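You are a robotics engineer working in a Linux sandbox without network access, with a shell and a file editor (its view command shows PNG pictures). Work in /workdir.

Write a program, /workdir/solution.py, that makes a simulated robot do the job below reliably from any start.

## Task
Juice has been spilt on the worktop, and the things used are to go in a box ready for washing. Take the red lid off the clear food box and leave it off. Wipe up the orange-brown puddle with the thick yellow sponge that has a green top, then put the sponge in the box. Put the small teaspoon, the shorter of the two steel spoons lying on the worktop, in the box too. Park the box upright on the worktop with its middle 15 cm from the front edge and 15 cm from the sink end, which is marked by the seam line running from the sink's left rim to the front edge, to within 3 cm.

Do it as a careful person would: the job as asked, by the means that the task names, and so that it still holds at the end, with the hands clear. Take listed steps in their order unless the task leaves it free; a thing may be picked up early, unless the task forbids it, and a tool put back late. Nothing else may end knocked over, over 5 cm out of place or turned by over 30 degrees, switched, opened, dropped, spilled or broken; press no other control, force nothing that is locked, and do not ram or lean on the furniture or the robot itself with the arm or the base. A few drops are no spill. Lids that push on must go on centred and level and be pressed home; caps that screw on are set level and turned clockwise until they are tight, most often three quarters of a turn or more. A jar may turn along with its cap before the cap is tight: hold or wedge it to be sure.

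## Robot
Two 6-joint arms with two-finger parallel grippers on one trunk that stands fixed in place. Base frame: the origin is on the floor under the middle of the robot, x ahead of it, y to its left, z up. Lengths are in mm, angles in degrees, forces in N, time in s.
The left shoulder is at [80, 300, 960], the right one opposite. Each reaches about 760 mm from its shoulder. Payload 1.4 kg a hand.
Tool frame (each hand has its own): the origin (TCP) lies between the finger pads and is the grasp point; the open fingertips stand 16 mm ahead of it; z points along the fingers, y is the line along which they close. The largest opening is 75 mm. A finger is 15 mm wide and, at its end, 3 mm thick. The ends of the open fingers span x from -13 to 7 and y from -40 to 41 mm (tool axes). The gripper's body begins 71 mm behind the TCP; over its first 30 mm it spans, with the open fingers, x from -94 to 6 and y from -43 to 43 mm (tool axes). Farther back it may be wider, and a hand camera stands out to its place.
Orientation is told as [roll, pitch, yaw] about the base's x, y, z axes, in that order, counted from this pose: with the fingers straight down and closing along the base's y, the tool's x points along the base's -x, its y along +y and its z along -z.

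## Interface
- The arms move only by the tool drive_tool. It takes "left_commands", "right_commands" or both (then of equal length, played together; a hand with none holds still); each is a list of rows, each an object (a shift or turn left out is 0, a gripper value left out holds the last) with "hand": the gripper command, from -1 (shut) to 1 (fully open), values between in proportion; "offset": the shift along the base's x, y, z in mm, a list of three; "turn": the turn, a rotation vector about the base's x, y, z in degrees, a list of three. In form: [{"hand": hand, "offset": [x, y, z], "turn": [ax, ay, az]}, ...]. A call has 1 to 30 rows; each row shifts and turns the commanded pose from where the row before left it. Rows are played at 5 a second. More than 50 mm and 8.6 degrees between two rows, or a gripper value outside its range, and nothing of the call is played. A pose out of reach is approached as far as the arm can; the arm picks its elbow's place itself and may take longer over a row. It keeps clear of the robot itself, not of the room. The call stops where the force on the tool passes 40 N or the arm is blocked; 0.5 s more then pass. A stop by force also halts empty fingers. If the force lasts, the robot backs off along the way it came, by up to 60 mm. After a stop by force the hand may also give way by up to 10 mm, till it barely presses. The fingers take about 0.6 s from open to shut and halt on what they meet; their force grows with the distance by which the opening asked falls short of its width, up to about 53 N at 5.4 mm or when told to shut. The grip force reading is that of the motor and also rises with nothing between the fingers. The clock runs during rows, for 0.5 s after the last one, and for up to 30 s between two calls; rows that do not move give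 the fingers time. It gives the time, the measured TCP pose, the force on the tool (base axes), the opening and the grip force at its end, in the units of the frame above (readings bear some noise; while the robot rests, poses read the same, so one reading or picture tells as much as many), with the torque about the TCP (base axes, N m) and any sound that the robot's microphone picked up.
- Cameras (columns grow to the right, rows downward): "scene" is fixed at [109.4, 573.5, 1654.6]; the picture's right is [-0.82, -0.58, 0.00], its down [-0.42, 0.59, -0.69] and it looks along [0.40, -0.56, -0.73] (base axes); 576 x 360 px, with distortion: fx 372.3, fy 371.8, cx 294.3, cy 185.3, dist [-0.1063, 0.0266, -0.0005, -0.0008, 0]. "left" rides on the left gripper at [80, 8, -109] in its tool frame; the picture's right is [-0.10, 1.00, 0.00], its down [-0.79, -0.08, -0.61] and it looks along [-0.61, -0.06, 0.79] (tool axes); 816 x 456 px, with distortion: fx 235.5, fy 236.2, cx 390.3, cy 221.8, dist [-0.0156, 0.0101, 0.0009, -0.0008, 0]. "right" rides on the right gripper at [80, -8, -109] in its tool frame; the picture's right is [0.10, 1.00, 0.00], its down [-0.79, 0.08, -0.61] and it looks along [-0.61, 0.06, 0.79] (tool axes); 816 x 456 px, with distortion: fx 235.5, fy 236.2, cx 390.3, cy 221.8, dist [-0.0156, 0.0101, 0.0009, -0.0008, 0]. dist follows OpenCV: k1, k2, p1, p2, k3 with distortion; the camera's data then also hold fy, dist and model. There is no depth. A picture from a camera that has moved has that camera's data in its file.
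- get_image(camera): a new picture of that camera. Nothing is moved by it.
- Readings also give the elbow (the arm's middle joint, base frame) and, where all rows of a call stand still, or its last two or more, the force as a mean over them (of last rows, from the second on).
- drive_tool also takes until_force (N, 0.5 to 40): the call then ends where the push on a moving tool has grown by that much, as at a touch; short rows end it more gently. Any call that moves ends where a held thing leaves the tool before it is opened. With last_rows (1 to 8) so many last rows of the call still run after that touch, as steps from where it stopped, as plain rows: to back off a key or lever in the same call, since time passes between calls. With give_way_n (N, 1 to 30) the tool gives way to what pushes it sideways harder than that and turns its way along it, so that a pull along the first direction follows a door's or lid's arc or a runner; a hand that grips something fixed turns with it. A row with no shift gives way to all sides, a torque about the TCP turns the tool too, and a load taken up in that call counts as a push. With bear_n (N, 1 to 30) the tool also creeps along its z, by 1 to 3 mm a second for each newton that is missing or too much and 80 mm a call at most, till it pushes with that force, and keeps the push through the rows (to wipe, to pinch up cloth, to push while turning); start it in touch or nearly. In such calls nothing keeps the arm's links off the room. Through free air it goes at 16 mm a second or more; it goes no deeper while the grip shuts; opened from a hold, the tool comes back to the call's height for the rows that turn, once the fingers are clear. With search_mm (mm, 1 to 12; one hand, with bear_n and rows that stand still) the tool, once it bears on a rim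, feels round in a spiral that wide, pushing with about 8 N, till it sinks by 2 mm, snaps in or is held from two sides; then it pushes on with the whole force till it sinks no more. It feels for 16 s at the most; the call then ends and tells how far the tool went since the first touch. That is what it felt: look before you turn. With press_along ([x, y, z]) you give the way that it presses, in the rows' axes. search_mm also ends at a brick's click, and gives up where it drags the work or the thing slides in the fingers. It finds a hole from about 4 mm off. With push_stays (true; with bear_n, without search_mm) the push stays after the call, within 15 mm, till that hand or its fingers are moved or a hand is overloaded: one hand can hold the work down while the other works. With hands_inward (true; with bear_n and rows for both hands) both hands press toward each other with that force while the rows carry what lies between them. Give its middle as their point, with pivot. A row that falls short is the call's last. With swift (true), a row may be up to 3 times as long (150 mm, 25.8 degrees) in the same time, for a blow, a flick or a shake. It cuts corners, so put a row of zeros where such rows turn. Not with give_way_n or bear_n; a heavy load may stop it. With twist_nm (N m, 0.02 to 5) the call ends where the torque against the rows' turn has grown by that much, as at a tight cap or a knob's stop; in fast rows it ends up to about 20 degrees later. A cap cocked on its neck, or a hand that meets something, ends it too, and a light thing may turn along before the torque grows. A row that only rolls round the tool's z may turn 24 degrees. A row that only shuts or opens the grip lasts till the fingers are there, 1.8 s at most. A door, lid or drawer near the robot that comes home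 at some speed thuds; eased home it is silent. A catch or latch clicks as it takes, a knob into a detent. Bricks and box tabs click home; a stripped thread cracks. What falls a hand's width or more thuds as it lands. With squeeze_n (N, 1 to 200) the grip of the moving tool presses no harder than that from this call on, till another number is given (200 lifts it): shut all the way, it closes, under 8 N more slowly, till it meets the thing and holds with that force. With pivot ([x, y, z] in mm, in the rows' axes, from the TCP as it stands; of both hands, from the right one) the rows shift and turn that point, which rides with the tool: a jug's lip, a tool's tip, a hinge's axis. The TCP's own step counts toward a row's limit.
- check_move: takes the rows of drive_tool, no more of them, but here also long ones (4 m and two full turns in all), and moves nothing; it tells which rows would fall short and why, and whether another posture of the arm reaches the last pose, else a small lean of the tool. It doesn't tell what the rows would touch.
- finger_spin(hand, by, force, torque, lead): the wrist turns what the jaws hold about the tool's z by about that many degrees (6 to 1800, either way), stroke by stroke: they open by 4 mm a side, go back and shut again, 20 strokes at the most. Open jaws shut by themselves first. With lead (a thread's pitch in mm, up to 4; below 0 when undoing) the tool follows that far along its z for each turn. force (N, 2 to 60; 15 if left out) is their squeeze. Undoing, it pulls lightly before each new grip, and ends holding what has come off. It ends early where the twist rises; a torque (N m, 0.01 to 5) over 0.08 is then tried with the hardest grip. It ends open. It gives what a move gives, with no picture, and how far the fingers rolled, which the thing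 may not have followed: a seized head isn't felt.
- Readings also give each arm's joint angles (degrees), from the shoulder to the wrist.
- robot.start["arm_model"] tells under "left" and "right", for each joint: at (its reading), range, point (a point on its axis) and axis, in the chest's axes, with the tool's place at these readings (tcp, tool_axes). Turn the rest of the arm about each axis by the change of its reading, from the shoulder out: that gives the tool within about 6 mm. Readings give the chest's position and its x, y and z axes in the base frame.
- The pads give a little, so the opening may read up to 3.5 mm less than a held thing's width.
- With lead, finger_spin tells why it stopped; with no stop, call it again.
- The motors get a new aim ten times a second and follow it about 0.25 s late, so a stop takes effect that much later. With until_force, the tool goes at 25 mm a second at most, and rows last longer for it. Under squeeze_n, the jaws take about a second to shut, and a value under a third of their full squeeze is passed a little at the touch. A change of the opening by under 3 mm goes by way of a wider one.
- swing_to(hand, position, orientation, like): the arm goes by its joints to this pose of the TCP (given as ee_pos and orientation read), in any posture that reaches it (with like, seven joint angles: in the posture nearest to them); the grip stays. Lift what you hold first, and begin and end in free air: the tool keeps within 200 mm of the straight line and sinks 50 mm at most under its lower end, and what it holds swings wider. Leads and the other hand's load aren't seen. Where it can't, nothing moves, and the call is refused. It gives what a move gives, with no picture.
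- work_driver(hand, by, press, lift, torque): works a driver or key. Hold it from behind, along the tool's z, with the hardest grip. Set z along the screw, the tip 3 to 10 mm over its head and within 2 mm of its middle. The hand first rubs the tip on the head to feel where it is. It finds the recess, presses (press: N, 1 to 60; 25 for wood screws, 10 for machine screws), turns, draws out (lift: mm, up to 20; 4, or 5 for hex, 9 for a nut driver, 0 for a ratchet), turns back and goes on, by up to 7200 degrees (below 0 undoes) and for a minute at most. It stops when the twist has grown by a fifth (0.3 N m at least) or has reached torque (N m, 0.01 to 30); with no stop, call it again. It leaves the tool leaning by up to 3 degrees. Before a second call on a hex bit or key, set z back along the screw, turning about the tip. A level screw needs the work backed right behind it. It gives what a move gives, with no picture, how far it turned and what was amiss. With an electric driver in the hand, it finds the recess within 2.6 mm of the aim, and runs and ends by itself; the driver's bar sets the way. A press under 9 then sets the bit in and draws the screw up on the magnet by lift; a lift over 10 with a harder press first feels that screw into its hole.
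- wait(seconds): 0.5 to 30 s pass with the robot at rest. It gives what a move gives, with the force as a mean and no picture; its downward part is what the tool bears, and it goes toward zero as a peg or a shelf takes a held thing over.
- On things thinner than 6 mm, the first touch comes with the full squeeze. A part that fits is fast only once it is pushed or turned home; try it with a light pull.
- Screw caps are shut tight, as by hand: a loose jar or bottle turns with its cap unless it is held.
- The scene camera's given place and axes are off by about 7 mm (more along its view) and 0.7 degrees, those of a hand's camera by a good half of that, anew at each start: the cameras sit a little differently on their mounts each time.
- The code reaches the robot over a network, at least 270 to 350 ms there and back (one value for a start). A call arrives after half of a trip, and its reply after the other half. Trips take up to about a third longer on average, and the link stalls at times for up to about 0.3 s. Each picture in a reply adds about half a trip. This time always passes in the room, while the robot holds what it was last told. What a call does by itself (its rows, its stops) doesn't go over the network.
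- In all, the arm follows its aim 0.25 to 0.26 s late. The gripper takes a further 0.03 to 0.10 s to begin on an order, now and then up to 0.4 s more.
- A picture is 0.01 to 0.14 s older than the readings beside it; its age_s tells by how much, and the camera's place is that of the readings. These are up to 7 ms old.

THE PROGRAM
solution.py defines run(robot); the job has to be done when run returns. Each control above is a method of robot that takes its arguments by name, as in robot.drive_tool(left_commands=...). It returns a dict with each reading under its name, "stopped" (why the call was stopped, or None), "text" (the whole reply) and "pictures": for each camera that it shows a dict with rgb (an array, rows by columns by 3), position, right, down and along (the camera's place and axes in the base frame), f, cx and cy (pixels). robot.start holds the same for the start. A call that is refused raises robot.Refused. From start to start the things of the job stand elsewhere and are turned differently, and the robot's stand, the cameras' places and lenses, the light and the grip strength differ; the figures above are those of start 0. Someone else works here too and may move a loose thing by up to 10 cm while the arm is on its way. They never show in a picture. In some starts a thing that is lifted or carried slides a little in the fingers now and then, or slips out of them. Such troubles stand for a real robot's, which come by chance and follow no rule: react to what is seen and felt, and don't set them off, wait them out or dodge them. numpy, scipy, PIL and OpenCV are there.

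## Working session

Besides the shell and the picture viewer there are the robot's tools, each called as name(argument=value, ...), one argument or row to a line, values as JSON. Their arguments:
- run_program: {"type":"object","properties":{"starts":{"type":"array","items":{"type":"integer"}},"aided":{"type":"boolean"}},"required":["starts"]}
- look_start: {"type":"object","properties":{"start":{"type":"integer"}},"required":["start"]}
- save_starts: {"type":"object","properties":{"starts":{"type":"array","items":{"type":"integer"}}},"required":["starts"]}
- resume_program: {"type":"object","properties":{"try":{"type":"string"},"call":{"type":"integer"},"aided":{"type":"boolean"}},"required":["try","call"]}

Start 0 reads:
time: 0.0
left_ee_pos: [306.6, 302.8, 885.5]
left_orientation: [0.4, -0.4, 0.0]
left_force: [-0.5, 0.9, 0.0]
left_torque: [0.01, 0.0, 0.01]
left_opening: 75.0
left_gripper_force: 0.0
left_joint angles: [-0.3, 7.8, 0.0, 118.3, 53.6, 90.4, -0.3]
left_elbow: [115.9, 299.9, 1222.1]
right_ee_pos: [305.6, -299.4, 884.6]
right_orientation: [0.5, -0.1, 0.1]
right_force: [-0.4, -0.5, -0.5]
right_torque: [0.02, -0.01, 0.0]
right_opening: 75.0
right_gripper_force: 0.0
right_joint angles: [-0.2, 7.9, 0.0, 118.4, 53.7, 89.5, -0.3]
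right_elbow: [116.0, -300.1, 1220.9]
chest position: [0.1, -0.0, 960.1]
chest axes: [[1.0, 0.0, 0.0], [0.0, 1.0, 0.0], [0.0, 0.0, 1.0]]
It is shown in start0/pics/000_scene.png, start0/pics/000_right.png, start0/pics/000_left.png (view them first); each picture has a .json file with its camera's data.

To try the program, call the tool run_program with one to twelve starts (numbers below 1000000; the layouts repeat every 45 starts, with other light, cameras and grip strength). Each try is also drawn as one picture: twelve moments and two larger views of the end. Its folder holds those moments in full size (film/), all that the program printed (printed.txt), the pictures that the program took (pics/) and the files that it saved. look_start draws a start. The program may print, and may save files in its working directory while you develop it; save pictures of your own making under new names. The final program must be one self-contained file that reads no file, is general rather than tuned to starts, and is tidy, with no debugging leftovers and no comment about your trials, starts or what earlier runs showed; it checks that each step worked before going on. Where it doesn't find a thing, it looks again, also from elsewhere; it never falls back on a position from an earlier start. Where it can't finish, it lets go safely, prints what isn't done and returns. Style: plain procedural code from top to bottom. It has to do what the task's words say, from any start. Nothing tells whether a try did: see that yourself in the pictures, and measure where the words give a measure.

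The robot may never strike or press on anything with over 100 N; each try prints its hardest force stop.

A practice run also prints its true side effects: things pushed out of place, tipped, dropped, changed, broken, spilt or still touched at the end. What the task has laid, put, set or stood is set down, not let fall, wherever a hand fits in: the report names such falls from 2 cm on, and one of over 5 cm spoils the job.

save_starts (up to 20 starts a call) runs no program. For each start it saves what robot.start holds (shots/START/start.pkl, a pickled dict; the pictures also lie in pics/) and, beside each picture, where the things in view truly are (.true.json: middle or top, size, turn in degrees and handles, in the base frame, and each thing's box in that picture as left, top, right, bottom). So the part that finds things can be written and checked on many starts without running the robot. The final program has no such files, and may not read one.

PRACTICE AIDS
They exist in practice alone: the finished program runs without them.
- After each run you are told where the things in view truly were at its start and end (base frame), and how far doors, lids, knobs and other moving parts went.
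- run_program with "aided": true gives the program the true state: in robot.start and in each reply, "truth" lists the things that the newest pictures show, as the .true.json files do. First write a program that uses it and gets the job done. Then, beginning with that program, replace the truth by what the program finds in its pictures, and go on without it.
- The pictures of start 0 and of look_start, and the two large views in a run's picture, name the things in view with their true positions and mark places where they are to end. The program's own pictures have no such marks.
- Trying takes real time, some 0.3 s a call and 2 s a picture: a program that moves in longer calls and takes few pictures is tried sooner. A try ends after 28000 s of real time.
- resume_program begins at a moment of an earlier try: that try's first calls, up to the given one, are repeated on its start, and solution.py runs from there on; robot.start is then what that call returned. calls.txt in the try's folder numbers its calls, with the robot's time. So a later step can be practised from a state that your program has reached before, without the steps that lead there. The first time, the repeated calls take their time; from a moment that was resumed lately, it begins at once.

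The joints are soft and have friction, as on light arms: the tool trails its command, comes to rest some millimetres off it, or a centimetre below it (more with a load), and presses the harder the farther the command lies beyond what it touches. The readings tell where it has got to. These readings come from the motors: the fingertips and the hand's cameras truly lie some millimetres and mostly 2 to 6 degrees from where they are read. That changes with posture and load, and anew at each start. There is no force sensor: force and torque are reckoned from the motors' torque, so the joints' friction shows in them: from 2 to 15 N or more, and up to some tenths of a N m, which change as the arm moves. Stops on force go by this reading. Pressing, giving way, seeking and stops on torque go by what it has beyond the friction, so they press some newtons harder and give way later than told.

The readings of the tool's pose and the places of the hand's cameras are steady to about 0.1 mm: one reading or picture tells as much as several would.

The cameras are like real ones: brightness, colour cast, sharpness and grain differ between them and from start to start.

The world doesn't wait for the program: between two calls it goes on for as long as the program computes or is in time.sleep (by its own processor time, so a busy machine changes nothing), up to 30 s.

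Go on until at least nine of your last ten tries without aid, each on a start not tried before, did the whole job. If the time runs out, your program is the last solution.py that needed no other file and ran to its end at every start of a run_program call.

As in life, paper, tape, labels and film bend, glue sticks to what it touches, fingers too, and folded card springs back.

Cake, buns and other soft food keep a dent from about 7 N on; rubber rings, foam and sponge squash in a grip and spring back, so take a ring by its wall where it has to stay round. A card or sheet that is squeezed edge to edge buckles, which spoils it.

```bash
cd /workdir; ls -laR . | head -50; cat start0/pics/*.json; nproc; python3 -c "import cv2, numpy, scipy; print(cv2.__version__, numpy.__version__, scipy.__version__)"; python3 --version
```

```text
.:
total 16
drwxr-xr-x  4 agent agent 4096 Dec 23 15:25 .
drwxr-xr-x 22 root  root  4096 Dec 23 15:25 ..
drwxr-xr-x  2 agent agent 4096 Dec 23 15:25 pics
drwxr-xr-x  3 agent agent 4096 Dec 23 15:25 start0

./pics:
total 8
drwxr-xr-x 2 agent agent 4096 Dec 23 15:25 .
drwxr-xr-x 4 agent agent 4096 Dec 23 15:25 ..

./start0:
total 12
drwxr-xr-x 3 agent agent 4096 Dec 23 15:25 .
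drwxr-xr-x 4 agent agent 4096 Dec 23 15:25 ..
drwxr-xr-x 2 agent agent 4096 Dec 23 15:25 pics

./start0/pics:
total 1300
drwxr-xr-x 2 agent agent   4096 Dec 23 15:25 .
drwxr-xr-x 3 agent agent   4096 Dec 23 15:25 ..
-rw-r--r-- 1 agent agent    275 Jan  1  1970 000_left.json
-rw-r--r-- 1 agent agent 479874 Jan  1  1970 000_left.png
-rw-r--r-- 1 agent agent    273 Jan  1  1970 000_right.json
-rw-r--r-- 1 agent agent 489235 Jan  1  1970 000_right.png
-rw-r--r-- 1 agent agent    276 Jan  1  1970 000_scene.json
-rw-r--r-- 1 agent agent 333304 Jan  1  1970 000_scene.png
{"position": [225.8, 309.1, 994.9], "right": [0.0969, 0.9953, 0.0072], "down": [0.7831, -0.0807, 0.6167], "along": [0.6143, -0.0541, -0.7872], "f": 235.5, "cx": 390.3, "cy": 221.8, "fy": 236.2, "dist": [-0.0156, 0.0101, 0.0009, -0.0008, 0], "model": "radial", "age_s": 0.049}{"position": [225.0, -308.2, 993.8], "right": [-0.0996, 0.995, 0.0083], "down": [0.7861, 0.0735, 0.6138], "along": [0.6101, 0.0677, -0.7895], "f": 235.5, "cx": 390.3, "cy": 221.8, "fy": 236.2, "dist": [-0.0156, 0.0101, 0.0009, -0.0008, 0], "model": "radial", "age_s": 0.04}{"position": [109.4, 573.5, 1654.6], "right": [-0.8152, -0.5791, 0.0], "down": [-0.421, 0.5926, -0.6867], "along": [0.3977, -0.5598, -0.7269], "f": 372.3, "cx": 294.3, "cy": 185.3, "fy": 371.8, "dist": [-0.1063, 0.0266, -0.0005, -0.0008, 0], "model": "radial", "age_s": 0.043}2
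4.12.0 2.3.5 1.16.1
Python 3.13.15
```

View /workdir/start0/pics/000_scene.png

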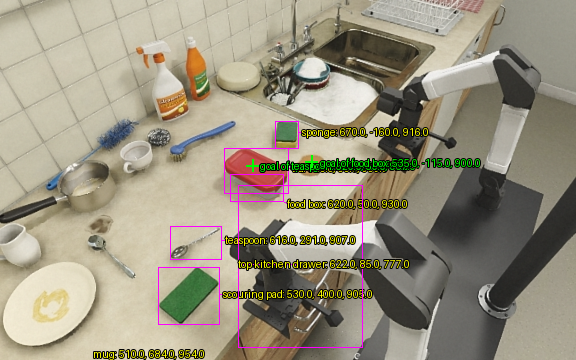

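View /workdir/start0/pics/000_left.png

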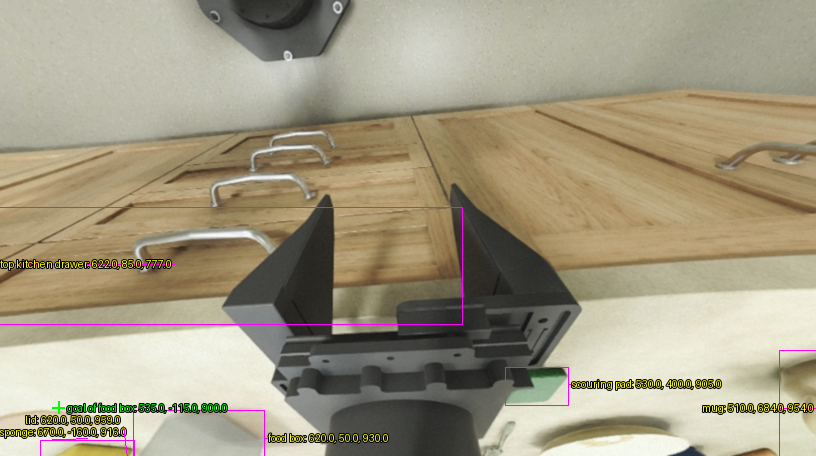

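View /workdir/start0/pics/000_right.png

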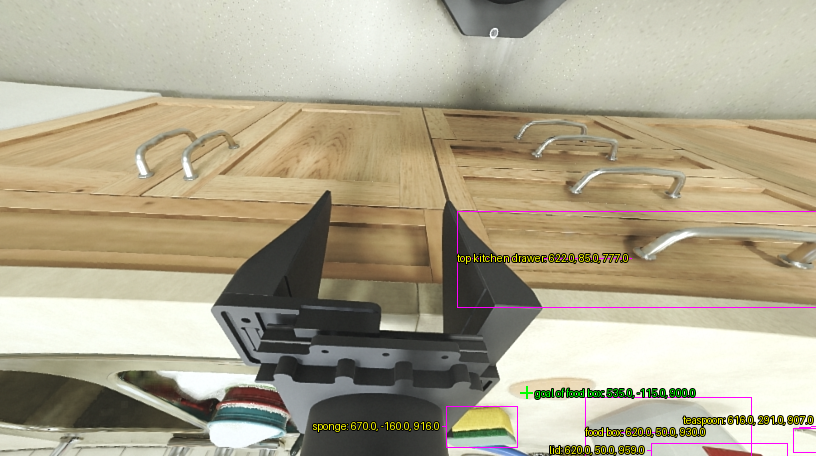

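save_starts(
  starts=[0,1,2,3,4,5,6,7,8,9,10,11,12,13,14,15,16,17,18,19],
)

```text
shots/0: start.pkl, pics/000_scene.true.json, pics/000_right.true.json, pics/000_left.true.json
shots/1: start.pkl, pics/000_scene.true.json, pics/000_right.true.json, pics/000_left.true.json
shots/2: start.pkl, pics/000_scene.true.json, pics/000_right.true.json, pics/000_left.true.json
shots/3: start.pkl, pics/000_scene.true.json, pics/000_right.true.json, pics/000_left.true.json
shots/4: start.pkl, pics/000_scene.true.json, pics/000_right.true.json, pics/000_left.true.json
shots/5: start.pkl, pics/000_scene.true.json, pics/000_right.true.json, pics/000_left.true.json
shots/6: start.pkl, pics/000_scene.true.json, pics/000_right.true.json, pics/000_left.true.json
shots/7: start.pkl, pics/000_scene.true.json, pics/000_right.true.json, pics/000_left.true.json
shots/8: start.pkl, pics/000_scene.true.json, pics/000_right.true.json, pics/000_left.true.json
shots/9: start.pkl, pics/000_scene.true.json, pics/000_right.true.json, pics/000_left.true.json
shots/10: start.pkl, pics/000_scene.true.json, pics/000_right.true.json, pics/000_left.true.json
shots/11: start.pkl, pics/000_scene.true.json, pics/000_right.true.json, pics/000_left.true.json
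shots/12: start.pkl, pics/000_scene.true.json, pics/000_right.true.json, pics/000_left.true.json
shots/13: start.pkl, pics/000_scene.true.json, pics/000_right.true.json, pics/000_left.true.json
shots/14: start.pkl, pics/000_scene.true.json, pics/000_right.true.json, pics/000_left.true.json
shots/15: start.pkl, pics/000_scene.true.json, pics/000_right.true.json, pics/000_left.true.json
shots/16: start.pkl, pics/000_scene.true.json, pics/000_right.true.json, pics/000_left.true.json
shots/17: start.pkl, pics/000_scene.true.json, pics/000_right.true.json, pics/000_left.true.json
shots/18: start.pkl, pics/000_scene.true.json, pics/000_right.true.json, pics/000_left.true.json
shots/19: start.pkl, pics/000_scene.true.json, pics/000_right.true.json, pics/000_left.true.json
```

look_start(
  start=1,
)

```text
time: 0.0
left_ee_pos: [299.0, 246.3, 885.8]
left_orientation: [0.4, -0.1, -0.1]
left_force: [0.8, 1.1, 0.3]
left_torque: [0.01, -0.05, -0.06]
left_opening: 74.9
left_gripper_force: 0.0
left_joint angles: [11.0, 7.5, 0.0, 118.5, 53.9, 90.4, 10.9]
left_elbow: [114.1, 290.0, 1221.9]
right_ee_pos: [300.1, -243.8, 884.4]
right_orientation: [0.5, -0.4, 0.1]
right_force: [0.1, 0.0, -0.7]
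right_torque: [0.02, 0.03, 0.02]
right_opening: 74.9
right_gripper_force: 0.1
right_joint angles: [10.9, 7.6, 0.0, 118.7, 53.2, 89.5, 10.9]
right_elbow: [114.1, -289.8, 1222.0]
chest position: [0.0, -0.0, 960.0]
chest axes: [[1.0, 0.0, 0.0], [0.0, 1.0, 0.0], [0.0, 0.0, 1.0]]
pictures: runs/002_start1/pics/000_scene.png, runs/002_start1/pics/000_right.png, runs/002_start1/pics/000_left.png
```

```bash
cd /workdir; ls -R shots/0; cat shots/0/pics/000_scene.true.json; echo; python3 -c "
import pickle
d=pickle.load(open('shots/0/start.pkl','rb'))
for k,v in d.items():
    if k=='pictures':
        for c,p in v.items(): print(c,{a:(b if a!='rgb' else b.shape) for a,b in p.items()})
    else: print(k, repr(v))
"
```

```text
shots/0:
pics
start.pkl

shots/0/pics:
000_left.json
000_left.png
000_left.true.json
000_right.json
000_right.png
000_right.true.json
000_scene.json
000_scene.png
000_scene.true.json
{"time_s": 0.0, "things": [{"name": "food box", "centre": [620.0, 50.0, 930.0], "size": [162.0, 90.0, 61.0], "yaw": 0.0, "tilt": 0, "foot_top_z": [900.0, 961.0], "box": [230, 174, 283, 201]}, {"name": "sponge", "centre": [670.0, -160.0, 916.0], "corners": [[719.0, -182.0, 903.0], [671.0, -106.0, 903.0], [621.0, -138.0, 917.0], [669.0, -214.0, 929.0]], "top_z": 932.0, "box": [275, 121, 298, 148]}, {"name": "teaspoon", "centre": [616.0, 291.0, 907.0], "size": [140.0, 29.0, 14.0], "yaw": 78.0, "tilt": 0, "foot_top_z": [900.0, 914.0], "handles": [[612.0, 272.0, 907.0]], "box": [170, 226, 221, 259]}, {"name": "worktop", "top": [760.0, 520.0, 900.0], "size": [1480.0, 700.0], "yaw": -90.0}, {"name": "scouring pad", "centre": [530.0, 400.0, 905.0], "corners": [[563.0, 342.0, 905.0], [563.0, 458.0, 906.0], [497.0, 458.0, 906.0], [497.0, 342.0, 906.0]], "top_z": 909.0, "box": [158, 267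, 219, 324]}, {"name": "top kitchen drawer", "centre": [622.0, 85.0, 777.0], "handles": [[375.0, 85.0, 795.0]], "moves": "slides", "axis": [-1.0, 0.0, 0.0], "now": 0.0, "shut_open": [0.0, 475.0], "box": [238, 185, 362, 347]}, {"name": "lid", "centre": [620.0, 50.0, 959.0], "size": [170.0, 98.0, 17.0], "yaw": 0.0, "tilt": 0, "foot_top_z": [951.0, 968.0], "box": [224, 148, 288, 193]}, {"name": "mug", "centre": [510.0, 684.0, 954.0], "size": [129.0, 97.0, 108.0], "yaw": -90.0, "tilt": 0, "foot_top_z": [900.0, 1008.0], "box": [93, 373, 104, 376]}]}
stopped None
text 'time: 0.0\nleft_ee_pos: [306.6, 302.8, 885.5]\nleft_orientation: [0.4, -0.4, 0.0]\nleft_force: [-0.5, 0.9, 0.0]\nleft_torque: [0.01, 0.0, 0.01]\nleft_opening: 75.0\nleft_gripper_force: 0.0\nleft_joint angles: [-0.3, 7.8, 0.0, 118.3, 53.6, 90.4, -0.3]\nleft_elbow: [115.9, 299.9, 1222.1]\nright_ee_pos: [305.6, -299.4, 884.6]\nright_orientation: [0.5, -0.1, 0.1]\nright_force: [-0.4, -0.5, -0.5]\nright_torque: [0.02, -0.01, 0.0]\nright_opening: 75.0\nright_gripper_force: 0.0\nright_joint angles: [-0.2, 7.9, 0.0, 118.4, 53.7, 89.5, -0.3]\nright_elbow: [116.0, -300.1, 1220.9]\nchest position: [0.1, -0.0, 960.1]\nchest axes: [[1.0, 0.0, 0.0], [0.0, 1.0, 0.0], [0.0, 0.0, 1.0]]'
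time 0.0
left_ee_pos [306.6, 302.8, 885.5]
left_orientation [0.4, -0.4, 0.0]
left_force [-0.5, 0.9, 0.0]
left_torque [0.01, 0.0, 0.01]
left_opening 75.0
left_gripper_force 0.0
left_joint angles [-0.3, 7.8, 0.0, 118.3, 53.6, 90.4, -0.3]
left_elbow [115.9, 299.9, 1222.1]
right_ee_pos [305.6, -299.4, 884.6]
right_orientation [0.5, -0.1, 0.1]
right_force [-0.4, -0.5, -0.5]
right_torque [0.02, -0.01, 0.0]
right_opening 75.0
right_gripper_force 0.0
right_joint angles [-0.2, 7.9, 0.0, 118.4, 53.7, 89.5, -0.3]
right_elbow [116.0, -300.1, 1220.9]
chest position [0.1, -0.0, 960.1]
chest axes [[1.0, 0.0, 0.0], [0.0, 1.0, 0.0], [0.0, 0.0, 1.0]]
scene {'position': array([ 109.4,  573.5, 1654.6]), 'right': array([-0.8152, -0.5791,  0.    ]), 'down': array([-0.421 ,  0.5926, -0.6867]), 'along': array([ 0.3977, -0.5598, -0.7269]), 'f': 372.3, 'cx': 294.3, 'cy': 185.3, 'fy': 371.8, 'dist': array([-0.1063,  0.0266, -0.0005, -0.0008,  0.    ]), 'model': 'radial', 'age_s': 0.043, 'rgb': (360, 576, 3)}
right {'position': array([ 225. , -308.2,  993.8]), 'right': array([-0.0996,  0.995 ,  0.0083]), 'down': array([0.7861, 0.0735, 0.6138]), 'along': array([ 0.6101,  0.0677, -0.7895]), 'f': 235.5, 'cx': 390.3, 'cy': 221.8, 'fy': 236.2, 'dist': array([-0.0156,  0.0101,  0.0009, -0.0008,  0.    ]), 'model': 'radial', 'age_s': 0.04, 'rgb': (456, 816, 3)}
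left {'position': array([225.8, 309.1, 994.9]), 'right': array([0.0969, 0.9953, 0.0072]), 'down': array([ 0.7831, -0.0807,  0.6167]), 'along': array([ 0.6143, -0.0541, -0.7872]), 'f': 235.5, 'cx': 390.3, 'cy': 221.8, 'fy': 236.2, 'dist': array([-0.0156,  0.0101,  0.0009, -0.0008,  0.    ]), 'model': 'radial', 'age_s': 0.049, 'rgb': (456, 816, 3)}
arm_model {'left': {'at': [-0.28, 7.78, 0.0, 118.26, 53.61, 90.43, -0.29], 'range': [[-148.0, 173.0], [-88.0, 118.0], [0.0, 0.0], [2.0, 175.0], [-88.0, 88.0], [2.0, 178.0], [-118.0, 118.0]], 'point': [[60.0, 300.0, -40.9], [80.0, 300.1, 0.0], [80.0, 300.1, 0.0], [115.7, 300.3, 261.6], [349.1, 301.4, 166.0], [389.1, 301.6, 92.2], [349.8, 301.7, 56.7]], 'axis': [[0.0, 0.0, -1.0], [-0.005, 1.0, 0.0], [0.0, 0.0, 0.0], [-0.005, 1.0, 0.0], [-0.005, 1.0, 0.0], [1.0, 0.005, 0.0061], [-0.0061, -0.0075, 1.0]], 'slides': [False, False, False, False, False, False, False], 'tcp': [306.6, 302.7, -74.6], 'tool_axes': [[-1.0, 0.0001, -0.0061], [0.0, 1.0, 0.0075], [0.0061, 0.0075, -1.0]]}, 'right': {'at': [-0.19, 7.92, 0.0, 118.36, 53.66, 89.46, -0.27], 'range': [[-148.0, 173.0], [-88.0, 118.0], [0.0, 0.0], [2.0, 175.0], [-88.0, 88.0], [2.0, 178.0], [-118.0, 118.0]], 'point': [[60.0, -300.0, -40.9], [80.0, -300.0, 0.0], [80.0, -300.0, 0.0], [116.4, -300.2, 261.5], [349.4, -301.0, 164.9], [388.9, -301.1, 90.9], [349.5, -300.7, 55.6]], 'axis': [[0.0, 0.0, 1.0], [0.0034, 1.0, 0.0], [0.0, 0.0, 0.0], [0.0034, 1.0, 0.0], [0.0034, 1.0, 0.0], [-1.0, 0.0034, -0.001], [0.0011, 0.0094, -1.0]], 'slides': [False, False, False, False, False, False, False], 'tcp': [305.6, -299.5, -75.5], 'tool_axes': [[-1.0, -0.0013, -0.0011], [-0.0013, 1.0, 0.0094], [0.0011, 0.0094, -1.0]]}}
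```

save_starts(
  starts=[20,21,22,23,24,25,26,27,28,29,30,31,32,33,34,35,36,37,38,39],
)

```text
shots/20: start.pkl, pics/000_scene.true.json, pics/000_right.true.json, pics/000_left.true.json
shots/21: start.pkl, pics/000_scene.true.json, pics/000_right.true.json, pics/000_left.true.json
shots/22: start.pkl, pics/000_scene.true.json, pics/000_right.true.json, pics/000_left.true.json
shots/23: start.pkl, pics/000_scene.true.json, pics/000_right.true.json, pics/000_left.true.json
shots/24: start.pkl, pics/000_scene.true.json, pics/000_right.true.json, pics/000_left.true.json
shots/25: start.pkl, pics/000_scene.true.json, pics/000_right.true.json, pics/000_left.true.json
shots/26: start.pkl, pics/000_scene.true.json, pics/000_right.true.json, pics/000_left.true.json
shots/27: start.pkl, pics/000_scene.true.json, pics/000_right.true.json, pics/000_left.true.json
shots/28: start.pkl, pics/000_scene.true.json, pics/000_right.true.json, pics/000_left.true.json
shots/29: start.pkl, pics/000_scene.true.json, pics/000_right.true.json, pics/000_left.true.json
shots/30: start.pkl, pics/000_scene.true.json, pics/000_right.true.json, pics/000_left.true.json
shots/31: start.pkl, pics/000_scene.true.json, pics/000_right.true.json, pics/000_left.true.json
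shots/32: start.pkl, pics/000_scene.true.json, pics/000_right.true.json, pics/000_left.true.json
shots/33: start.pkl, pics/000_scene.true.json, pics/000_right.true.json, pics/000_left.true.json
shots/34: start.pkl, pics/000_scene.true.json, pics/000_right.true.json, pics/000_left.true.json
shots/35: start.pkl, pics/000_scene.true.json, pics/000_right.true.json, pics/000_left.true.json
shots/36: start.pkl, pics/000_scene.true.json, pics/000_right.true.json, pics/000_left.true.json
shots/37: start.pkl, pics/000_scene.true.json, pics/000_right.true.json, pics/000_left.true.json
shots/38: start.pkl, pics/000_scene.true.json, pics/000_right.true.json, pics/000_left.true.json
shots/39: start.pkl, pics/000_scene.true.json, pics/000_right.true.json, pics/000_left.true.json
```

save_starts(
  starts=[40,41,42,43,44],
)

```text
shots/40: start.pkl, pics/000_scene.true.json, pics/000_right.true.json, pics/000_left.true.json
shots/41: start.pkl, pics/000_scene.true.json, pics/000_right.true.json, pics/000_left.true.json
shots/42: start.pkl, pics/000_scene.true.json, pics/000_right.true.json, pics/000_left.true.json
shots/43: start.pkl, pics/000_scene.true.json, pics/000_right.true.json, pics/000_left.true.json
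shots/44: start.pkl, pics/000_scene.true.json, pics/000_right.true.json, pics/000_left.true.json
```

```bash
cd /workdir; mkdir -p dev v; cat > dev/common.py <<'E'
import pickle, json, numpy as np, cv2
def load(s):
    d=pickle.load(open(f'/workdir/shots/{s}/start.pkl','rb'))
    return d
def truth(s):
    T={}
    for c in ('left','right','scene'):
        for t in json.load(open(f'/workdir/shots/{s}/pics/000_{c}.true.json'))['things']:
            T[t['name']]=t
    return T
def save(name,rgb): cv2.imwrite(f'/workdir/v/{name}.png',np.ascontiguousarray(rgb[...,::-1]))
E
cd dev; python3 -c "
from common import *
for s in range(45):
    T=truth(s); d=load(s)
    def f(n):
        t=T.get(n)
        if not t: return n+' -'
        return '%s %s %s'%(n[:4],[int(x) for x in t.get('centre',t.get('top'))],t.get('yaw',''))
    print(s,' | '.join(f(n) for n in ['food box','sponge','teaspoon','scouring pad','worktop']), T['food box']['size'],T['lid']['size'],T['teaspoon']['size'] if 'teaspoon' in T else '', [n for n in T if n not in ('food box','sponge','teaspoon','scouring pad','worktop','lid','top kitchen drawer')])
for s in range(45):
    d=load(s); print(s,d['left_ee_pos'],d['right_ee_pos'],d['chest position'],d['scene']['position'],d['scene']['along'],d['scene']['f'],d['left']['f'])
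"
python3 -c "
from common import *
for k in range(0,45,9):
    ims=[load(s)['scene']['rgb'].copy() for s in range(k,k+9)]
    for i,im in enumerate(ims): cv2.putText(im,str(k+i),(5,25),0,0.9,(255,0,0),2)
    save(f'm{k}',np.vstack([np.hstack(ims[i*3:i*3+3]) for i in range(3)]))
save('s0',cv2.resize(load(0)['scene']['rgb'],None,fx=3,fy=3,interpolation=cv2.INTER_CUBIC))
"
```

```text
0 food [620, 50, 930] 0.0 | spon [670, -160, 916]  | teas [616, 291, 907] 78.0 | scou [530, 400, 905]  | work [760, 520, 900] -90.0 [162.0, 90.0, 61.0] [170.0, 98.0, 17.0] [140.0, 29.0, 14.0] ['mug']
1 food [570, 50, 930] 0.0 | spon [671, -121, 916]  | teas [650, 316, 907] 122.0 | scou [480, 400, 905]  | work [710, 520, 900] -90.0 [162.0, 90.0, 61.0] [170.0, 98.0, 17.0] [140.0, 29.0, 14.0] ['second kitchen drawer']
2 food [570, 50, 930] 0.0 | spon [618, -191, 916]  | teas [692, 163, 907] -21.0 | scou [480, 400, 905]  | work [710, 520, 900] -90.0 [162.0, 90.0, 61.0] [170.0, 98.0, 17.0] [140.0, 29.0, 14.0] ['second kitchen drawer']
3 food [570, 50, 930] 0.0 | spon [548, -238, 945]  | teas [692, 249, 907] -3.0 | scou [480, 400, 905]  | work [710, 520, 900] -90.0 [162.0, 90.0, 61.0] [170.0, 98.0, 17.0] [140.0, 29.0, 14.0] ['second kitchen drawer']
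4 food [570, 100, 930] 0.0 | spon [632, -53, 916]  | teas [545, 252, 907] 81.0 | scou [480, 450, 905]  | work [710, 570, 900] -90.0 [162.0, 90.0, 61.0] [170.0, 98.0, 17.0] [140.0, 29.0, 14.0] ['second kitchen drawer']
5 food [520, 0, 930] 0.0 | spon [656, -130, 916]  | teas [664, 199, 907] -90.0 | scou [430, 350, 905]  | work [660, 470, 900] -90.0 [162.0, 90.0, 61.0] [170.0, 98.0, 17.0] [140.0, 29.0, 14.0] ['mug', 'plain spoon']
6 food [570, 0, 930] 0.0 | spon [695, -168, 916]  | teas [688, 148, 907] 72.0 | scou [480, 350, 905]  | work [710, 470, 900] -90.0 [162.0, 90.0, 61.0] [170.0, 98.0, 17.0] [140.0, 29.0, 14.0] ['second kitchen drawer']
7 food [520, 0, 930] 0.0 | spon [586, -131, 916]  | teas [678, 160, 907] -77.0 | scou [430, 350, 905]  | work [660, 470, 900] -90.0 [162.0, 90.0, 61.0] [170.0, 98.0, 17.0] [140.0, 29.0, 14.0] ['mug', 'plain spoon']
8 food [620, 100, 930] 0.0 | spon [756, -51, 916]  | teas [729, 244, 907] 109.0 | scou [530, 450, 905]  | work [760, 570, 900] -90.0 [162.0, 90.0, 61.0] [170.0, 98.0, 17.0] [140.0, 29.0, 14.0] ['second kitchen drawer']
9 food [520, 0, 930] 0.0 | spon [569, -199, 916]  | teas [615, 189, 907] 46.0 | scou [430, 350, 905]  | work [660, 470, 900] -90.0 [162.0, 90.0, 61.0] [170.0, 98.0, 17.0] [140.0, 29.0, 14.0] ['mug', 'plain spoon']
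10 food [520, 100, 930] 0.0 | spon [611, -147, 916]  | teas [694, 227, 907] -19.0 | scou [430, 450, 905]  | work [660, 570, 900] -90.0 [162.0, 90.0, 61.0] [170.0, 98.0, 17.0] [140.0, 29.0, 14.0] []
11 food [570, 0, 930] 0.0 | spon [645, -168, 916]  | teas [678, 170, 907] -165.0 | scou [480, 350, 905]  | work [710, 470, 900] -90.0 [162.0, 90.0, 61.0] [170.0, 98.0, 17.0] [140.0, 29.0, 14.0] ['second kitchen drawer', 'mug']
12 food [520, 0, 930] 0.0 | spon [648, -183, 916]  | teas [685, 124, 907] -12.0 | scou [430, 350, 905]  | work [660, 470, 900] -90.0 [162.0, 90.0, 61.0] [170.0, 98.0, 17.0] [140.0, 29.0, 14.0] ['mug', 'plain spoon']
13 food [520, 0, 930] 0.0 | spon [683, -222, 916]  | teas [628, 240, 907] 178.0 | scou [430, 350, 905]  | work [660, 470, 900] -90.0 [162.0, 90.0, 61.0] [170.0, 98.0, 17.0] [140.0, 29.0, 14.0] ['mug', 'plain spoon']
14 food [520, 0, 930] 0.0 | spon [709, -247, 916]  | teas [523, 135, 907] -163.0 | scou [430, 350, 905]  | work [660, 470, 900] -90.0 [162.0, 90.0, 61.0] [170.0, 98.0, 17.0] [140.0, 29.0, 14.0] ['mug', 'plain spoon']
15 food [520, 50, 930] 0.0 | spon [622, -83, 916]  | teas [684, 160, 907] 0.0 | scou [430, 400, 905]  | work [660, 520, 900] -90.0 [162.0, 90.0, 61.0] [170.0, 98.0, 17.0] [140.0, 29.0, 14.0] ['mug', 'plain spoon']
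16 food [570, 0, 930] 0.0 | spon [662, -125, 916]  | teas [585, 224, 907] -147.0 | scou [480, 350, 905]  | work [710, 470, 900] -90.0 [162.0, 90.0, 61.0] [170.0, 98.0, 17.0] [140.0, 29.0, 14.0] ['second kitchen drawer']
17 food [620, 0, 930] 0.0 | spon [699, -251, 916]  | teas [652, 223, 907] 146.0 | scou [530, 350, 905]  | work [760, 470, 900] -90.0 [162.0, 90.0, 61.0] [170.0, 98.0, 17.0] [140.0, 29.0, 14.0] ['mug']
18 food [570, 0, 930] 0.0 | spon [704, -137, 916]  | teas [559, 208, 907] -68.0 | scou [480, 350, 905]  | work [710, 470, 900] -90.0 [162.0, 90.0, 61.0] [170.0, 98.0, 17.0] [140.0, 29.0, 14.0] ['second kitchen drawer', 'mug']
19 food [570, 50, 930] 0.0 | spon [627, -121, 916]  | teas [569, 285, 907] -155.0 | scou [480, 400, 905]  | work [710, 520, 900] -90.0 [162.0, 90.0, 61.0] [170.0, 98.0, 17.0] [140.0, 29.0, 14.0] ['second kitchen drawer']
20 food [620, 50, 930] 0.0 | spon [822, -195, 916]  | teas [579, 302, 907] 3.0 | scou [530, 400, 905]  | work [760, 520, 900] -90.0 [162.0, 90.0, 61.0] [170.0, 98.0, 17.0] [140.0, 29.0, 14.0] ['mug']
21 food [570, 0, 930] 0.0 | spon [613, -165, 916]  | teas [645, 173, 907] 126.0 | scou [480, 350, 905]  | work [710, 470, 900] -90.0 [162.0, 90.0, 61.0] [170.0, 98.0, 17.0] [140.0, 29.0, 14.0] ['second kitchen drawer', 'mug']
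22 food [570, 0, 930] 0.0 | spon [632, -237, 916]  | teas [534, 207, 907] 70.0 | scou [480, 350, 905]  | work [710, 470, 900] -90.0 [162.0, 90.0, 61.0] [170.0, 98.0, 17.0] [140.0, 29.0, 14.0] ['second kitchen drawer', 'mug']
23 food [570, 50, 930] 0.0 | spon [665, -208, 917]  | teas [705, 274, 907] 50.0 | scou [480, 400, 905]  | work [710, 520, 900] -90.0 [162.0, 90.0, 61.0] [170.0, 98.0, 17.0] [140.0, 29.0, 14.0] ['second kitchen drawer']
24 food [620, 50, 930] 0.0 | spon [706, -76, 916]  | teas [683, 273, 907] -115.0 | scou [530, 400, 905]  | work [760, 520, 900] -90.0 [162.0, 90.0, 61.0] [170.0, 98.0, 17.0] [140.0, 29.0, 14.0] ['mug']
25 food [570, 0, 930] 0.0 | spon [640, -119, 916]  | teas [693, 136, 907] -46.0 | scou [480, 350, 905]  | work [710, 470, 900] -90.0 [162.0, 90.0, 61.0] [170.0, 98.0, 17.0] [140.0, 29.0, 14.0] ['second kitchen drawer', 'mug']
26 food [520, 100, 930] 0.0 | spon [683, -145, 916]  | teas [618, 339, 907] -79.0 | scou [430, 450, 905]  | work [660, 570, 900] -90.0 [162.0, 90.0, 61.0] [170.0, 98.0, 17.0] [140.0, 29.0, 14.0] ['plain spoon']
27 food [570, 0, 930] 0.0 | spon [683, -173, 916]  | teas [582, 183, 907] -59.0 | scou [480, 350, 905]  | work [710, 470, 900] -90.0 [162.0, 90.0, 61.0] [170.0, 98.0, 17.0] [140.0, 29.0, 14.0] ['second kitchen drawer']
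28 food [620, 100, 930] 0.0 | spon [674, -132, 916]  | teas [610, 191, 907] -164.0 | scou [530, 450, 905]  | work [760, 570, 900] -90.0 [162.0, 90.0, 61.0] [170.0, 98.0, 17.0] [140.0, 29.0, 14.0] ['second kitchen drawer']
29 food [570, 50, 930] 0.0 | spon [680, -150, 916]  | teas [508, 267, 907] 29.0 | scou [480, 400, 905]  | work [710, 520, 900] -90.0 [162.0, 90.0, 61.0] [170.0, 98.0, 17.0] [140.0, 29.0, 14.0] ['second kitchen drawer']
30 food [520, 100, 930] 0.0 | spon [625, -165, 916]  | teas [517, 284, 907] 13.0 | scou [430, 450, 905]  | work [660, 570, 900] -90.0 [162.0, 90.0, 61.0] [170.0, 98.0, 17.0] [140.0, 29.0, 14.0] ['plain spoon']
31 food [570, 50, 930] 0.0 | spon [656, -117, 916]  | teas [676, 253, 907] -75.0 | scou [480, 400, 905]  | work [710, 520, 900] -90.0 [162.0, 90.0, 61.0] [170.0, 98.0, 17.0] [140.0, 29.0, 14.0] ['second kitchen drawer']
32 food [520, 0, 930] 0.0 | spon [614, -211, 916]  | teas [419, 145, 907] -9.0 | scou [430, 350, 905]  | work [660, 470, 900] -90.0 [162.0, 90.0, 61.0] [170.0, 98.0, 17.0] [140.0, 29.0, 14.0] ['mug', 'plain spoon']
33 food [570, 50, 930] 0.0 | spon [616, -179, 916]  | teas [678, 209, 907] -73.0 | scou [480, 400, 905]  | work [710, 520, 900] -90.0 [162.0, 90.0, 61.0] [170.0, 98.0, 17.0] [140.0, 29.0, 14.0] ['second kitchen drawer']
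34 food [520, 50, 930] 0.0 | spon [653, -193, 916]  | teas [641, 272, 907] -41.0 | scou [430, 400, 905]  | work [660, 520, 900] -90.0 [162.0, 90.0, 61.0] [170.0, 98.0, 17.0] [140.0, 29.0, 14.0] ['mug', 'plain spoon']Traceback (most recent call last):
  File "<string>", line 9, in <module>
    print(s,' | '.join(f(n) for n in ['food box','sponge','teaspoon','scouring pad','worktop']), T['food box']['size'],T['lid']['size'],T['teaspoon']['size'] if 'teaspoon' in T else '', [n for n in T if n not in ('food box','sponge','teaspoon','scouring pad','worktop','lid','top kitchen drawer')])
                                                                                                                       ~^^^^^^^
KeyError: 'lid'
Traceback (most recent call last):
  File "<string>", line 4, in <module>
    ims=[load(s)['scene']['rgb'].copy() for s in range(k,k+9)]
         ~~~~~~~^^^^^^^^^
KeyError: 'scene'
```

View /workdir/v/s0.png

```text
The path /workdir/v/s0.png does not exist. Please provide a valid path.
```

View /workdir/v/m0.png

```text
The path /workdir/v/m0.png does not exist. Please provide a valid path.
```

```bash
cd /workdir/dev; python3 -c "
from common import *
for s in range(35,45):
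    T=truth(s); d=load(s)
    def f(n):
        t=T.get(n)
        if not t: return n+' -'
        return '%s %s %s'%(n[:4],[int(x) for x in t.get('centre',t.get('top'))],t.get('yaw',''))
    print(s,' | '.join(f(n) for n in ['food box','lid','sponge','teaspoon','scouring pad','worktop']))
for s in range(45):
    d=load(s); P=d['pictures'];print(s,d['left_ee_pos'],d['right_ee_pos'],P['scene']['position'],P['scene']['along'],P['scene']['f'],P['left']['f'], P['scene']['rgb'].shape,P['left']['rgb'].shape)
for s in (3,5,7,9): print(truth(s)['sponge'],truth(s).get('plain spoon'))
"
python3 -c "
from common import *
for k in range(0,45,9):
    ims=[load(s)['pictures']['scene']['rgb'].copy() for s in range(k,k+9)]
    for i,im in enumerate(ims): cv2.putText(im,str(k+i),(5,25),0,0.9,(255,0,0),2)
    save(f'm{k}',np.vstack([np.hstack(ims[i*3:i*3+3]) for i in range(3)]))
save('s0',cv2.resize(load(0)['pictures']['scene']['rgb'],None,fx=3,fy=3,interpolation=cv2.INTER_CUBIC))
"
```

```text
35 food [520, 100, 930] 0.0 | lid - | spon [670, -145, 916]  | teas [511, 210, 907] -165.0 | scou [430, 450, 905]  | work [660, 570, 900] -90.0
36 food [520, 100, 930] 0.0 | lid [520, 100, 959] 0.0 | spon [663, -156, 916]  | teas [554, 250, 907] 89.0 | scou [430, 450, 905]  | work [660, 570, 900] -90.0
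37 food [620, 0, 930] 0.0 | lid [620, 0, 959] 0.0 | spon [645, -163, 916]  | teas [757, 166, 907] 24.0 | scou [530, 350, 905]  | work [760, 470, 900] -90.0
38 food [520, 50, 930] 0.0 | lid [520, 50, 959] 0.0 | spon [667, -207, 917]  | teas [630, 172, 907] -15.0 | scou [430, 400, 905]  | work [660, 520, 900] -90.0
39 food [570, 100, 930] 0.0 | lid [570, 100, 959] 0.0 | spon [616, -86, 916]  | teas [495, 242, 907] -130.0 | scou [480, 450, 905]  | work [710, 570, 900] -90.0
40 food [570, 50, 930] 0.0 | lid [570, 50, 959] 0.0 | spon [629, -165, 916]  | teas [547, 246, 907] 105.0 | scou [480, 400, 905]  | work [710, 520, 900] -90.0
41 food [570, 50, 930] 0.0 | lid [570, 50, 959] 0.0 | spon [703, -26, 916]  | teas [499, 164, 907] 175.0 | scou [480, 400, 905]  | work [710, 520, 900] -90.0
42 food [520, 100, 930] 0.0 | lid [520, 100, 959] 0.0 | spon [665, -162, 916]  | teas [636, 278, 907] 141.0 | scou [430, 450, 905]  | work [660, 570, 900] -90.0
43 food [520, 50, 930] 0.0 | lid [520, 50, 959] 0.0 | spon [624, -202, 916]  | teas [452, 156, 907] -31.0 | scou [430, 400, 905]  | work [660, 520, 900] -90.0
44 food [570, 50, 930] 0.0 | lid [570, 50, 959] 0.0 | spon [640, -194, 916]  | teas [607, 198, 907] 28.0 | scou [480, 400, 905]  | work [710, 520, 900] -90.0
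0 [306.6, 302.8, 885.5] [305.6, -299.4, 884.6] [ 109.4  573.5 1654.6] [ 0.3977 -0.5598 -0.7269] 372.3 235.5 (360, 576, 3) (456, 816, 3)
1 [299.0, 246.3, 885.8] [300.1, -243.8, 884.4] [ 177.8  482.5 1775.1] [ 0.3141 -0.4809 -0.8186] 450.1 235.5 (360, 576, 3) (456, 816, 3)
2 [300.4, 245.8, 885.4] [301.7, -245.4, 884.5] [1053.4 -150.7 1671.9] [-0.6537  0.1863 -0.7334] 414.8 235.5 (360, 576, 3) (456, 816, 3)
3 [295.7, 244.6, 888.4] [301.8, -243.1, 885.3] [ 236.6 -453.7 1749.8] [ 0.2767  0.4732 -0.8364] 381.2 235.5 (360, 576, 3) (456, 816, 3)
4 [299.7, 246.1, 884.7] [300.0, -243.8, 884.3] [ 561.2  721.9 1536.8] [-0.1089 -0.7637 -0.6363] 414.4 235.5 (360, 576, 3) (456, 816, 3)
5 [306.4, 298.3, 1033.0] [236.2, -461.8, 1033.5] [  40.4 -469.3 1792.5] [ 0.4206  0.4904 -0.7633] 450.1 235.5 (360, 576, 3) (456, 816, 3)
6 [300.0, 246.1, 885.4] [299.5, -243.7, 884.3] [ 702.7  558.2 1643.5] [-0.2024 -0.6408 -0.7405] 423.6 235.5 (360, 576, 3) (456, 816, 3)
7 [305.8, 302.3, 1033.6] [238.1, -464.3, 1034.9] [ 294.8 -705.2 1695.2] [ 0.1278  0.7454 -0.6543] 450.1 235.5 (360, 576, 3) (456, 816, 3)
8 [306.4, 302.5, 884.8] [308.0, -302.1, 884.8] [ 121.5 -887.7 1821.8] [ 0.312   0.6837 -0.6597] 450.1 235.5 (360, 576, 3) (456, 816, 3)
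9 [305.9, 300.1, 1032.7] [236.8, -462.9, 1034.6] [ 472.4  528.3 1723.9] [-0.0468 -0.5819 -0.8119] 426.6 235.5 (360, 576, 3) (456, 816, 3)
10 [303.1, 300.6, 1031.9] [238.0, -461.8, 1034.4] [ 833.7  529.3 1647.2] [-0.3791 -0.5498 -0.7443] 400.6 235.5 (360, 576, 3) (456, 816, 3)
11 [296.1, 247.4, 889.0] [298.9, -244.1, 884.2] [ 862.3  587.8 1513.5] [-0.4501 -0.6674 -0.5933] 419.3 235.5 (360, 576, 3) (456, 816, 3)
12 [305.7, 300.3, 1032.1] [236.2, -463.6, 1034.6] [1031.7 -447.9 1693.5] [-0.6334  0.328  -0.7009] 417.0 235.5 (360, 576, 3) (456, 816, 3)
13 [303.4, 302.1, 1032.2] [237.3, -461.9, 1034.4] [ 450.7 -781.5 1643.4] [-0.0071  0.773  -0.6344] 450.1 235.5 (360, 576, 3) (456, 816, 3)
14 [303.3, 302.2, 1031.2] [236.3, -462.5, 1034.0] [ 877.4  495.8 1650.6] [-0.3973 -0.618  -0.6784] 450.1 235.5 (360, 576, 3) (456, 816, 3)
15 [316.1, 302.1, 1033.4] [236.5, -463.0, 1034.6] [   6.2 -621.4 1641.1] [ 0.4088  0.5837 -0.7016] 335.9 235.5 (360, 576, 3) (456, 816, 3)
16 [299.8, 245.5, 884.8] [300.2, -243.9, 884.5] [ 189.6  400.4 1745.9] [ 0.2563 -0.4472 -0.8569] 394.8 235.5 (360, 576, 3) (456, 816, 3)
17 [305.7, 298.1, 885.4] [307.0, -299.8, 884.5] [  72.8 -423.1 1693.6] [ 0.5383  0.4754 -0.6958] 450.1 235.5 (360, 576, 3) (456, 816, 3)
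18 [296.0, 247.0, 888.6] [299.2, -246.3, 884.1] [ 126.9 -412.5 1691.9] [ 0.4429  0.4864 -0.7531] 450.1 235.5 (360, 576, 3) (456, 816, 3)
19 [298.7, 243.7, 885.6] [300.8, -245.8, 884.7] [ 192.2  459.8 1749. ] [ 0.2603 -0.4718 -0.8424] 428.7 235.5 (360, 576, 3) (456, 816, 3)
20 [307.5, 299.8, 884.3] [305.6, -298.5, 883.9] [ 107.2  562.9 1623.6] [ 0.4074 -0.5712 -0.7126] 360.6 235.5 (360, 576, 3) (456, 816, 3)
21 [296.3, 247.2, 886.4] [301.5, -246.0, 884.6] [ 772.4  966.3 1633. ] [-0.2359 -0.8197 -0.522 ] 450.1 235.5 (360, 576, 3) (456, 816, 3)
22 [300.5, 246.2, 884.2] [299.9, -243.9, 884.6] [ 607.6 -714.3 1506.7] [-0.2158  0.7736 -0.5958] 383.3 235.5 (360, 576, 3) (456, 816, 3)
23 [299.7, 245.8, 885.5] [300.0, -245.6, 884.6] [ 884.8  397.  1747.1] [-0.3468 -0.4327 -0.8322] 360.7 235.5 (360, 576, 3) (456, 816, 3)
24 [307.9, 302.4, 885.3] [307.0, -298.7, 884.1] [ 532.3 -612.3 1696.4] [-0.0436  0.707  -0.7059] 450.1 235.5 (360, 576, 3) (456, 816, 3)
25 [299.4, 243.6, 885.2] [300.1, -244.1, 884.7] [ 690.1  618.9 1581.5] [-0.2069 -0.7226 -0.6595] 448.4 235.5 (360, 576, 3) (456, 816, 3)
26 [306.3, 300.1, 1031.2] [242.2, -464.7, 1033.7] [ 975.7 -189.7 1851.7] [-0.4648  0.2592 -0.8466] 392.3 235.5 (360, 576, 3) (456, 816, 3)
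27 [300.4, 245.4, 885.3] [301.2, -244.4, 884.6] [ 603.8  679.9 1517.3] [-0.1241 -0.7962 -0.5922] 415.5 235.5 (360, 576, 3) (456, 816, 3)
28 [306.1, 300.4, 885.4] [306.8, -300.3, 884.6] [ 102.4  562.2 1591.7] [ 0.3913 -0.5959 -0.7012] 363.5 235.5 (360, 576, 3) (456, 816, 3)
29 [299.3, 244.5, 885.6] [300.0, -243.5, 884.5] [ 206.1 -509.5 1656. ] [ 0.3487  0.5461 -0.7617] 356.3 235.5 (360, 576, 3) (456, 816, 3)
30 [318.5, 302.5, 1032.5] [237.0, -462.9, 1034.5] [ 678.2 -531.9 1810.7] [-0.27    0.5065 -0.8189] 434.7 235.5 (360, 576, 3) (456, 816, 3)
31 [298.7, 246.0, 884.2] [299.9, -245.2, 884.3] [ 352.4 -538.2 1675.3] [ 0.1511  0.6818 -0.7157] 450.1 235.5 (360, 576, 3) (456, 816, 3)
32 [305.0, 299.9, 1032.9] [236.1, -462.0, 1033.7] [ 126.7 -580.3 1758.1] [ 0.3051  0.4691 -0.8288] 332.3 235.5 (360, 576, 3) (456, 816, 3)
33 [301.8, 244.4, 885.8] [299.3, -245.3, 884.1] [ 503.9 -663.8 1538.1] [-0.0855  0.7875 -0.6104] 405.5 235.5 (360, 576, 3) (456, 816, 3)
34 [306.6, 302.8, 1033.0] [235.0, -461.1, 1033.8] [ 671.6 -766.4 1630.1] [-0.3197  0.704  -0.6342] 444.1 235.5 (360, 576, 3) (456, 816, 3)
35 [236.9, 462.9, 1034.6] [470.6, -442.4, 885.5] [  32.3  359.1 1857.5] [ 0.3079 -0.2839 -0.9081] 388.8 235.5 (360, 576, 3) (456, 816, 3)
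36 [306.1, 301.4, 1032.9] [237.3, -463.2, 1034.8] [ 376.2 -587.8 1811.1] [ 0.0783  0.6303 -0.7724] 450.1 235.5 (360, 576, 3) (456, 816, 3)
37 [302.9, 301.5, 889.7] [305.8, -302.6, 884.3] [  95.2  627.1 1506.1] [ 0.4492 -0.6683 -0.593 ] 344.8 235.5 (360, 576, 3) (456, 816, 3)
38 [305.8, 302.6, 1033.2] [236.7, -463.2, 1034.7] [ -46.6 -616.1 2098.8] [ 0.3424  0.3937 -0.8531] 450.1 235.5 (360, 576, 3) (456, 816, 3)
39 [299.9, 243.9, 885.3] [300.6, -244.4, 884.3] [ 232.9 -476.  1693.1] [ 0.269   0.5459 -0.7935] 348.2 235.5 (360, 576, 3) (456, 816, 3)
40 [299.5, 246.1, 884.8] [299.6, -244.5, 884.4] [ 161.2 -347.7 1752.2] [ 0.3997  0.4176 -0.816 ] 450.1 235.5 (360, 576, 3) (456, 816, 3)
41 [300.2, 243.9, 884.7] [299.7, -245.8, 884.3] [ 784.2 -594.6 1552.5] [-0.4049  0.6868 -0.6036] 450.1 235.5 (360, 576, 3) (456, 816, 3)
42 [305.6, 300.3, 1032.8] [236.4, -463.0, 1034.5] [  19.9 -582.  1695.9] [ 0.411   0.5225 -0.747 ] 328.0 235.5 (360, 576, 3) (456, 816, 3)
43 [305.9, 302.3, 1033.0] [236.4, -462.2, 1034.1] [ 409.4 -707.6 1717.5] [ 0.0162  0.717  -0.6968] 450.1 235.5 (360, 576, 3) (456, 816, 3)
44 [299.4, 246.4, 885.1] [301.0, -244.4, 884.7] [ 174.8 -564.6 1591.4] [ 0.3832  0.6174 -0.687 ] 354.1 235.5 (360, 576, 3) (456, 816, 3)
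{'name': 'sponge', 'centre': [548.0, -238.0, 945.0], 'corners': [[582.0, -199.0, 964.0], [523.0, -194.0, 967.0], [513.0, -277.0, 925.0], [573.0, -282.0, 922.0]], 'top_z': 988.0, 'box': [342, 230, 380, 279]} None
{'name': 'sponge', 'centre': [656.0, -130.0, 916.0], 'corners': [[701.0, -160.0, 903.0], [701.0, -100.0, 903.0], [611.0, -100.0, 917.0], [611.0, -160.0, 903.0]], 'top_z': 932.0, 'box': [374, 198, 418, 239]} {'name': 'plain spoon', 'centre': [656.0, 392.0, 905.0], 'size': [182.0, 36.0, 12.0], 'yaw': -2.0, 'tilt': 1, 'foot_top_z': [896.0, 913.0], 'box': [239, 101, 288, 129]}
{'name': 'sponge', 'centre': [586.0, -131.0, 916.0], 'corners': [[638.0, -118.0, 903.0], [554.0, -87.0, 917.0], [534.0, -144.0, 903.0], [618.0, -174.0, 903.0]], 'top_z': 932.0, 'box': [363, 254, 409, 291]} {'name': 'plain spoon', 'centre': [656.0, 392.0, 905.0], 'size': [182.0, 36.0, 12.0], 'yaw': -2.0, 'tilt': 1, 'foot_top_z': [896.0, 913.0], 'box': [323, 131, 382, 142]}
{'name': 'sponge', 'centre': [569.0, -199.0, 916.0], 'corners': [[623.0, -205.0, 903.0], [595.0, -152.0, 903.0], [515.0, -193.0, 917.0], [543.0, -246.0, 903.0]], 'top_z': 932.0, 'box': [210, 125, 254, 162]} {'name': 'plain spoon', 'centre': [656.0, 392.0, 905.0], 'size': [182.0, 36.0, 12.0], 'yaw': -2.0, 'tilt': 1, 'foot_top_z': [896.0, 913.0]}
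```

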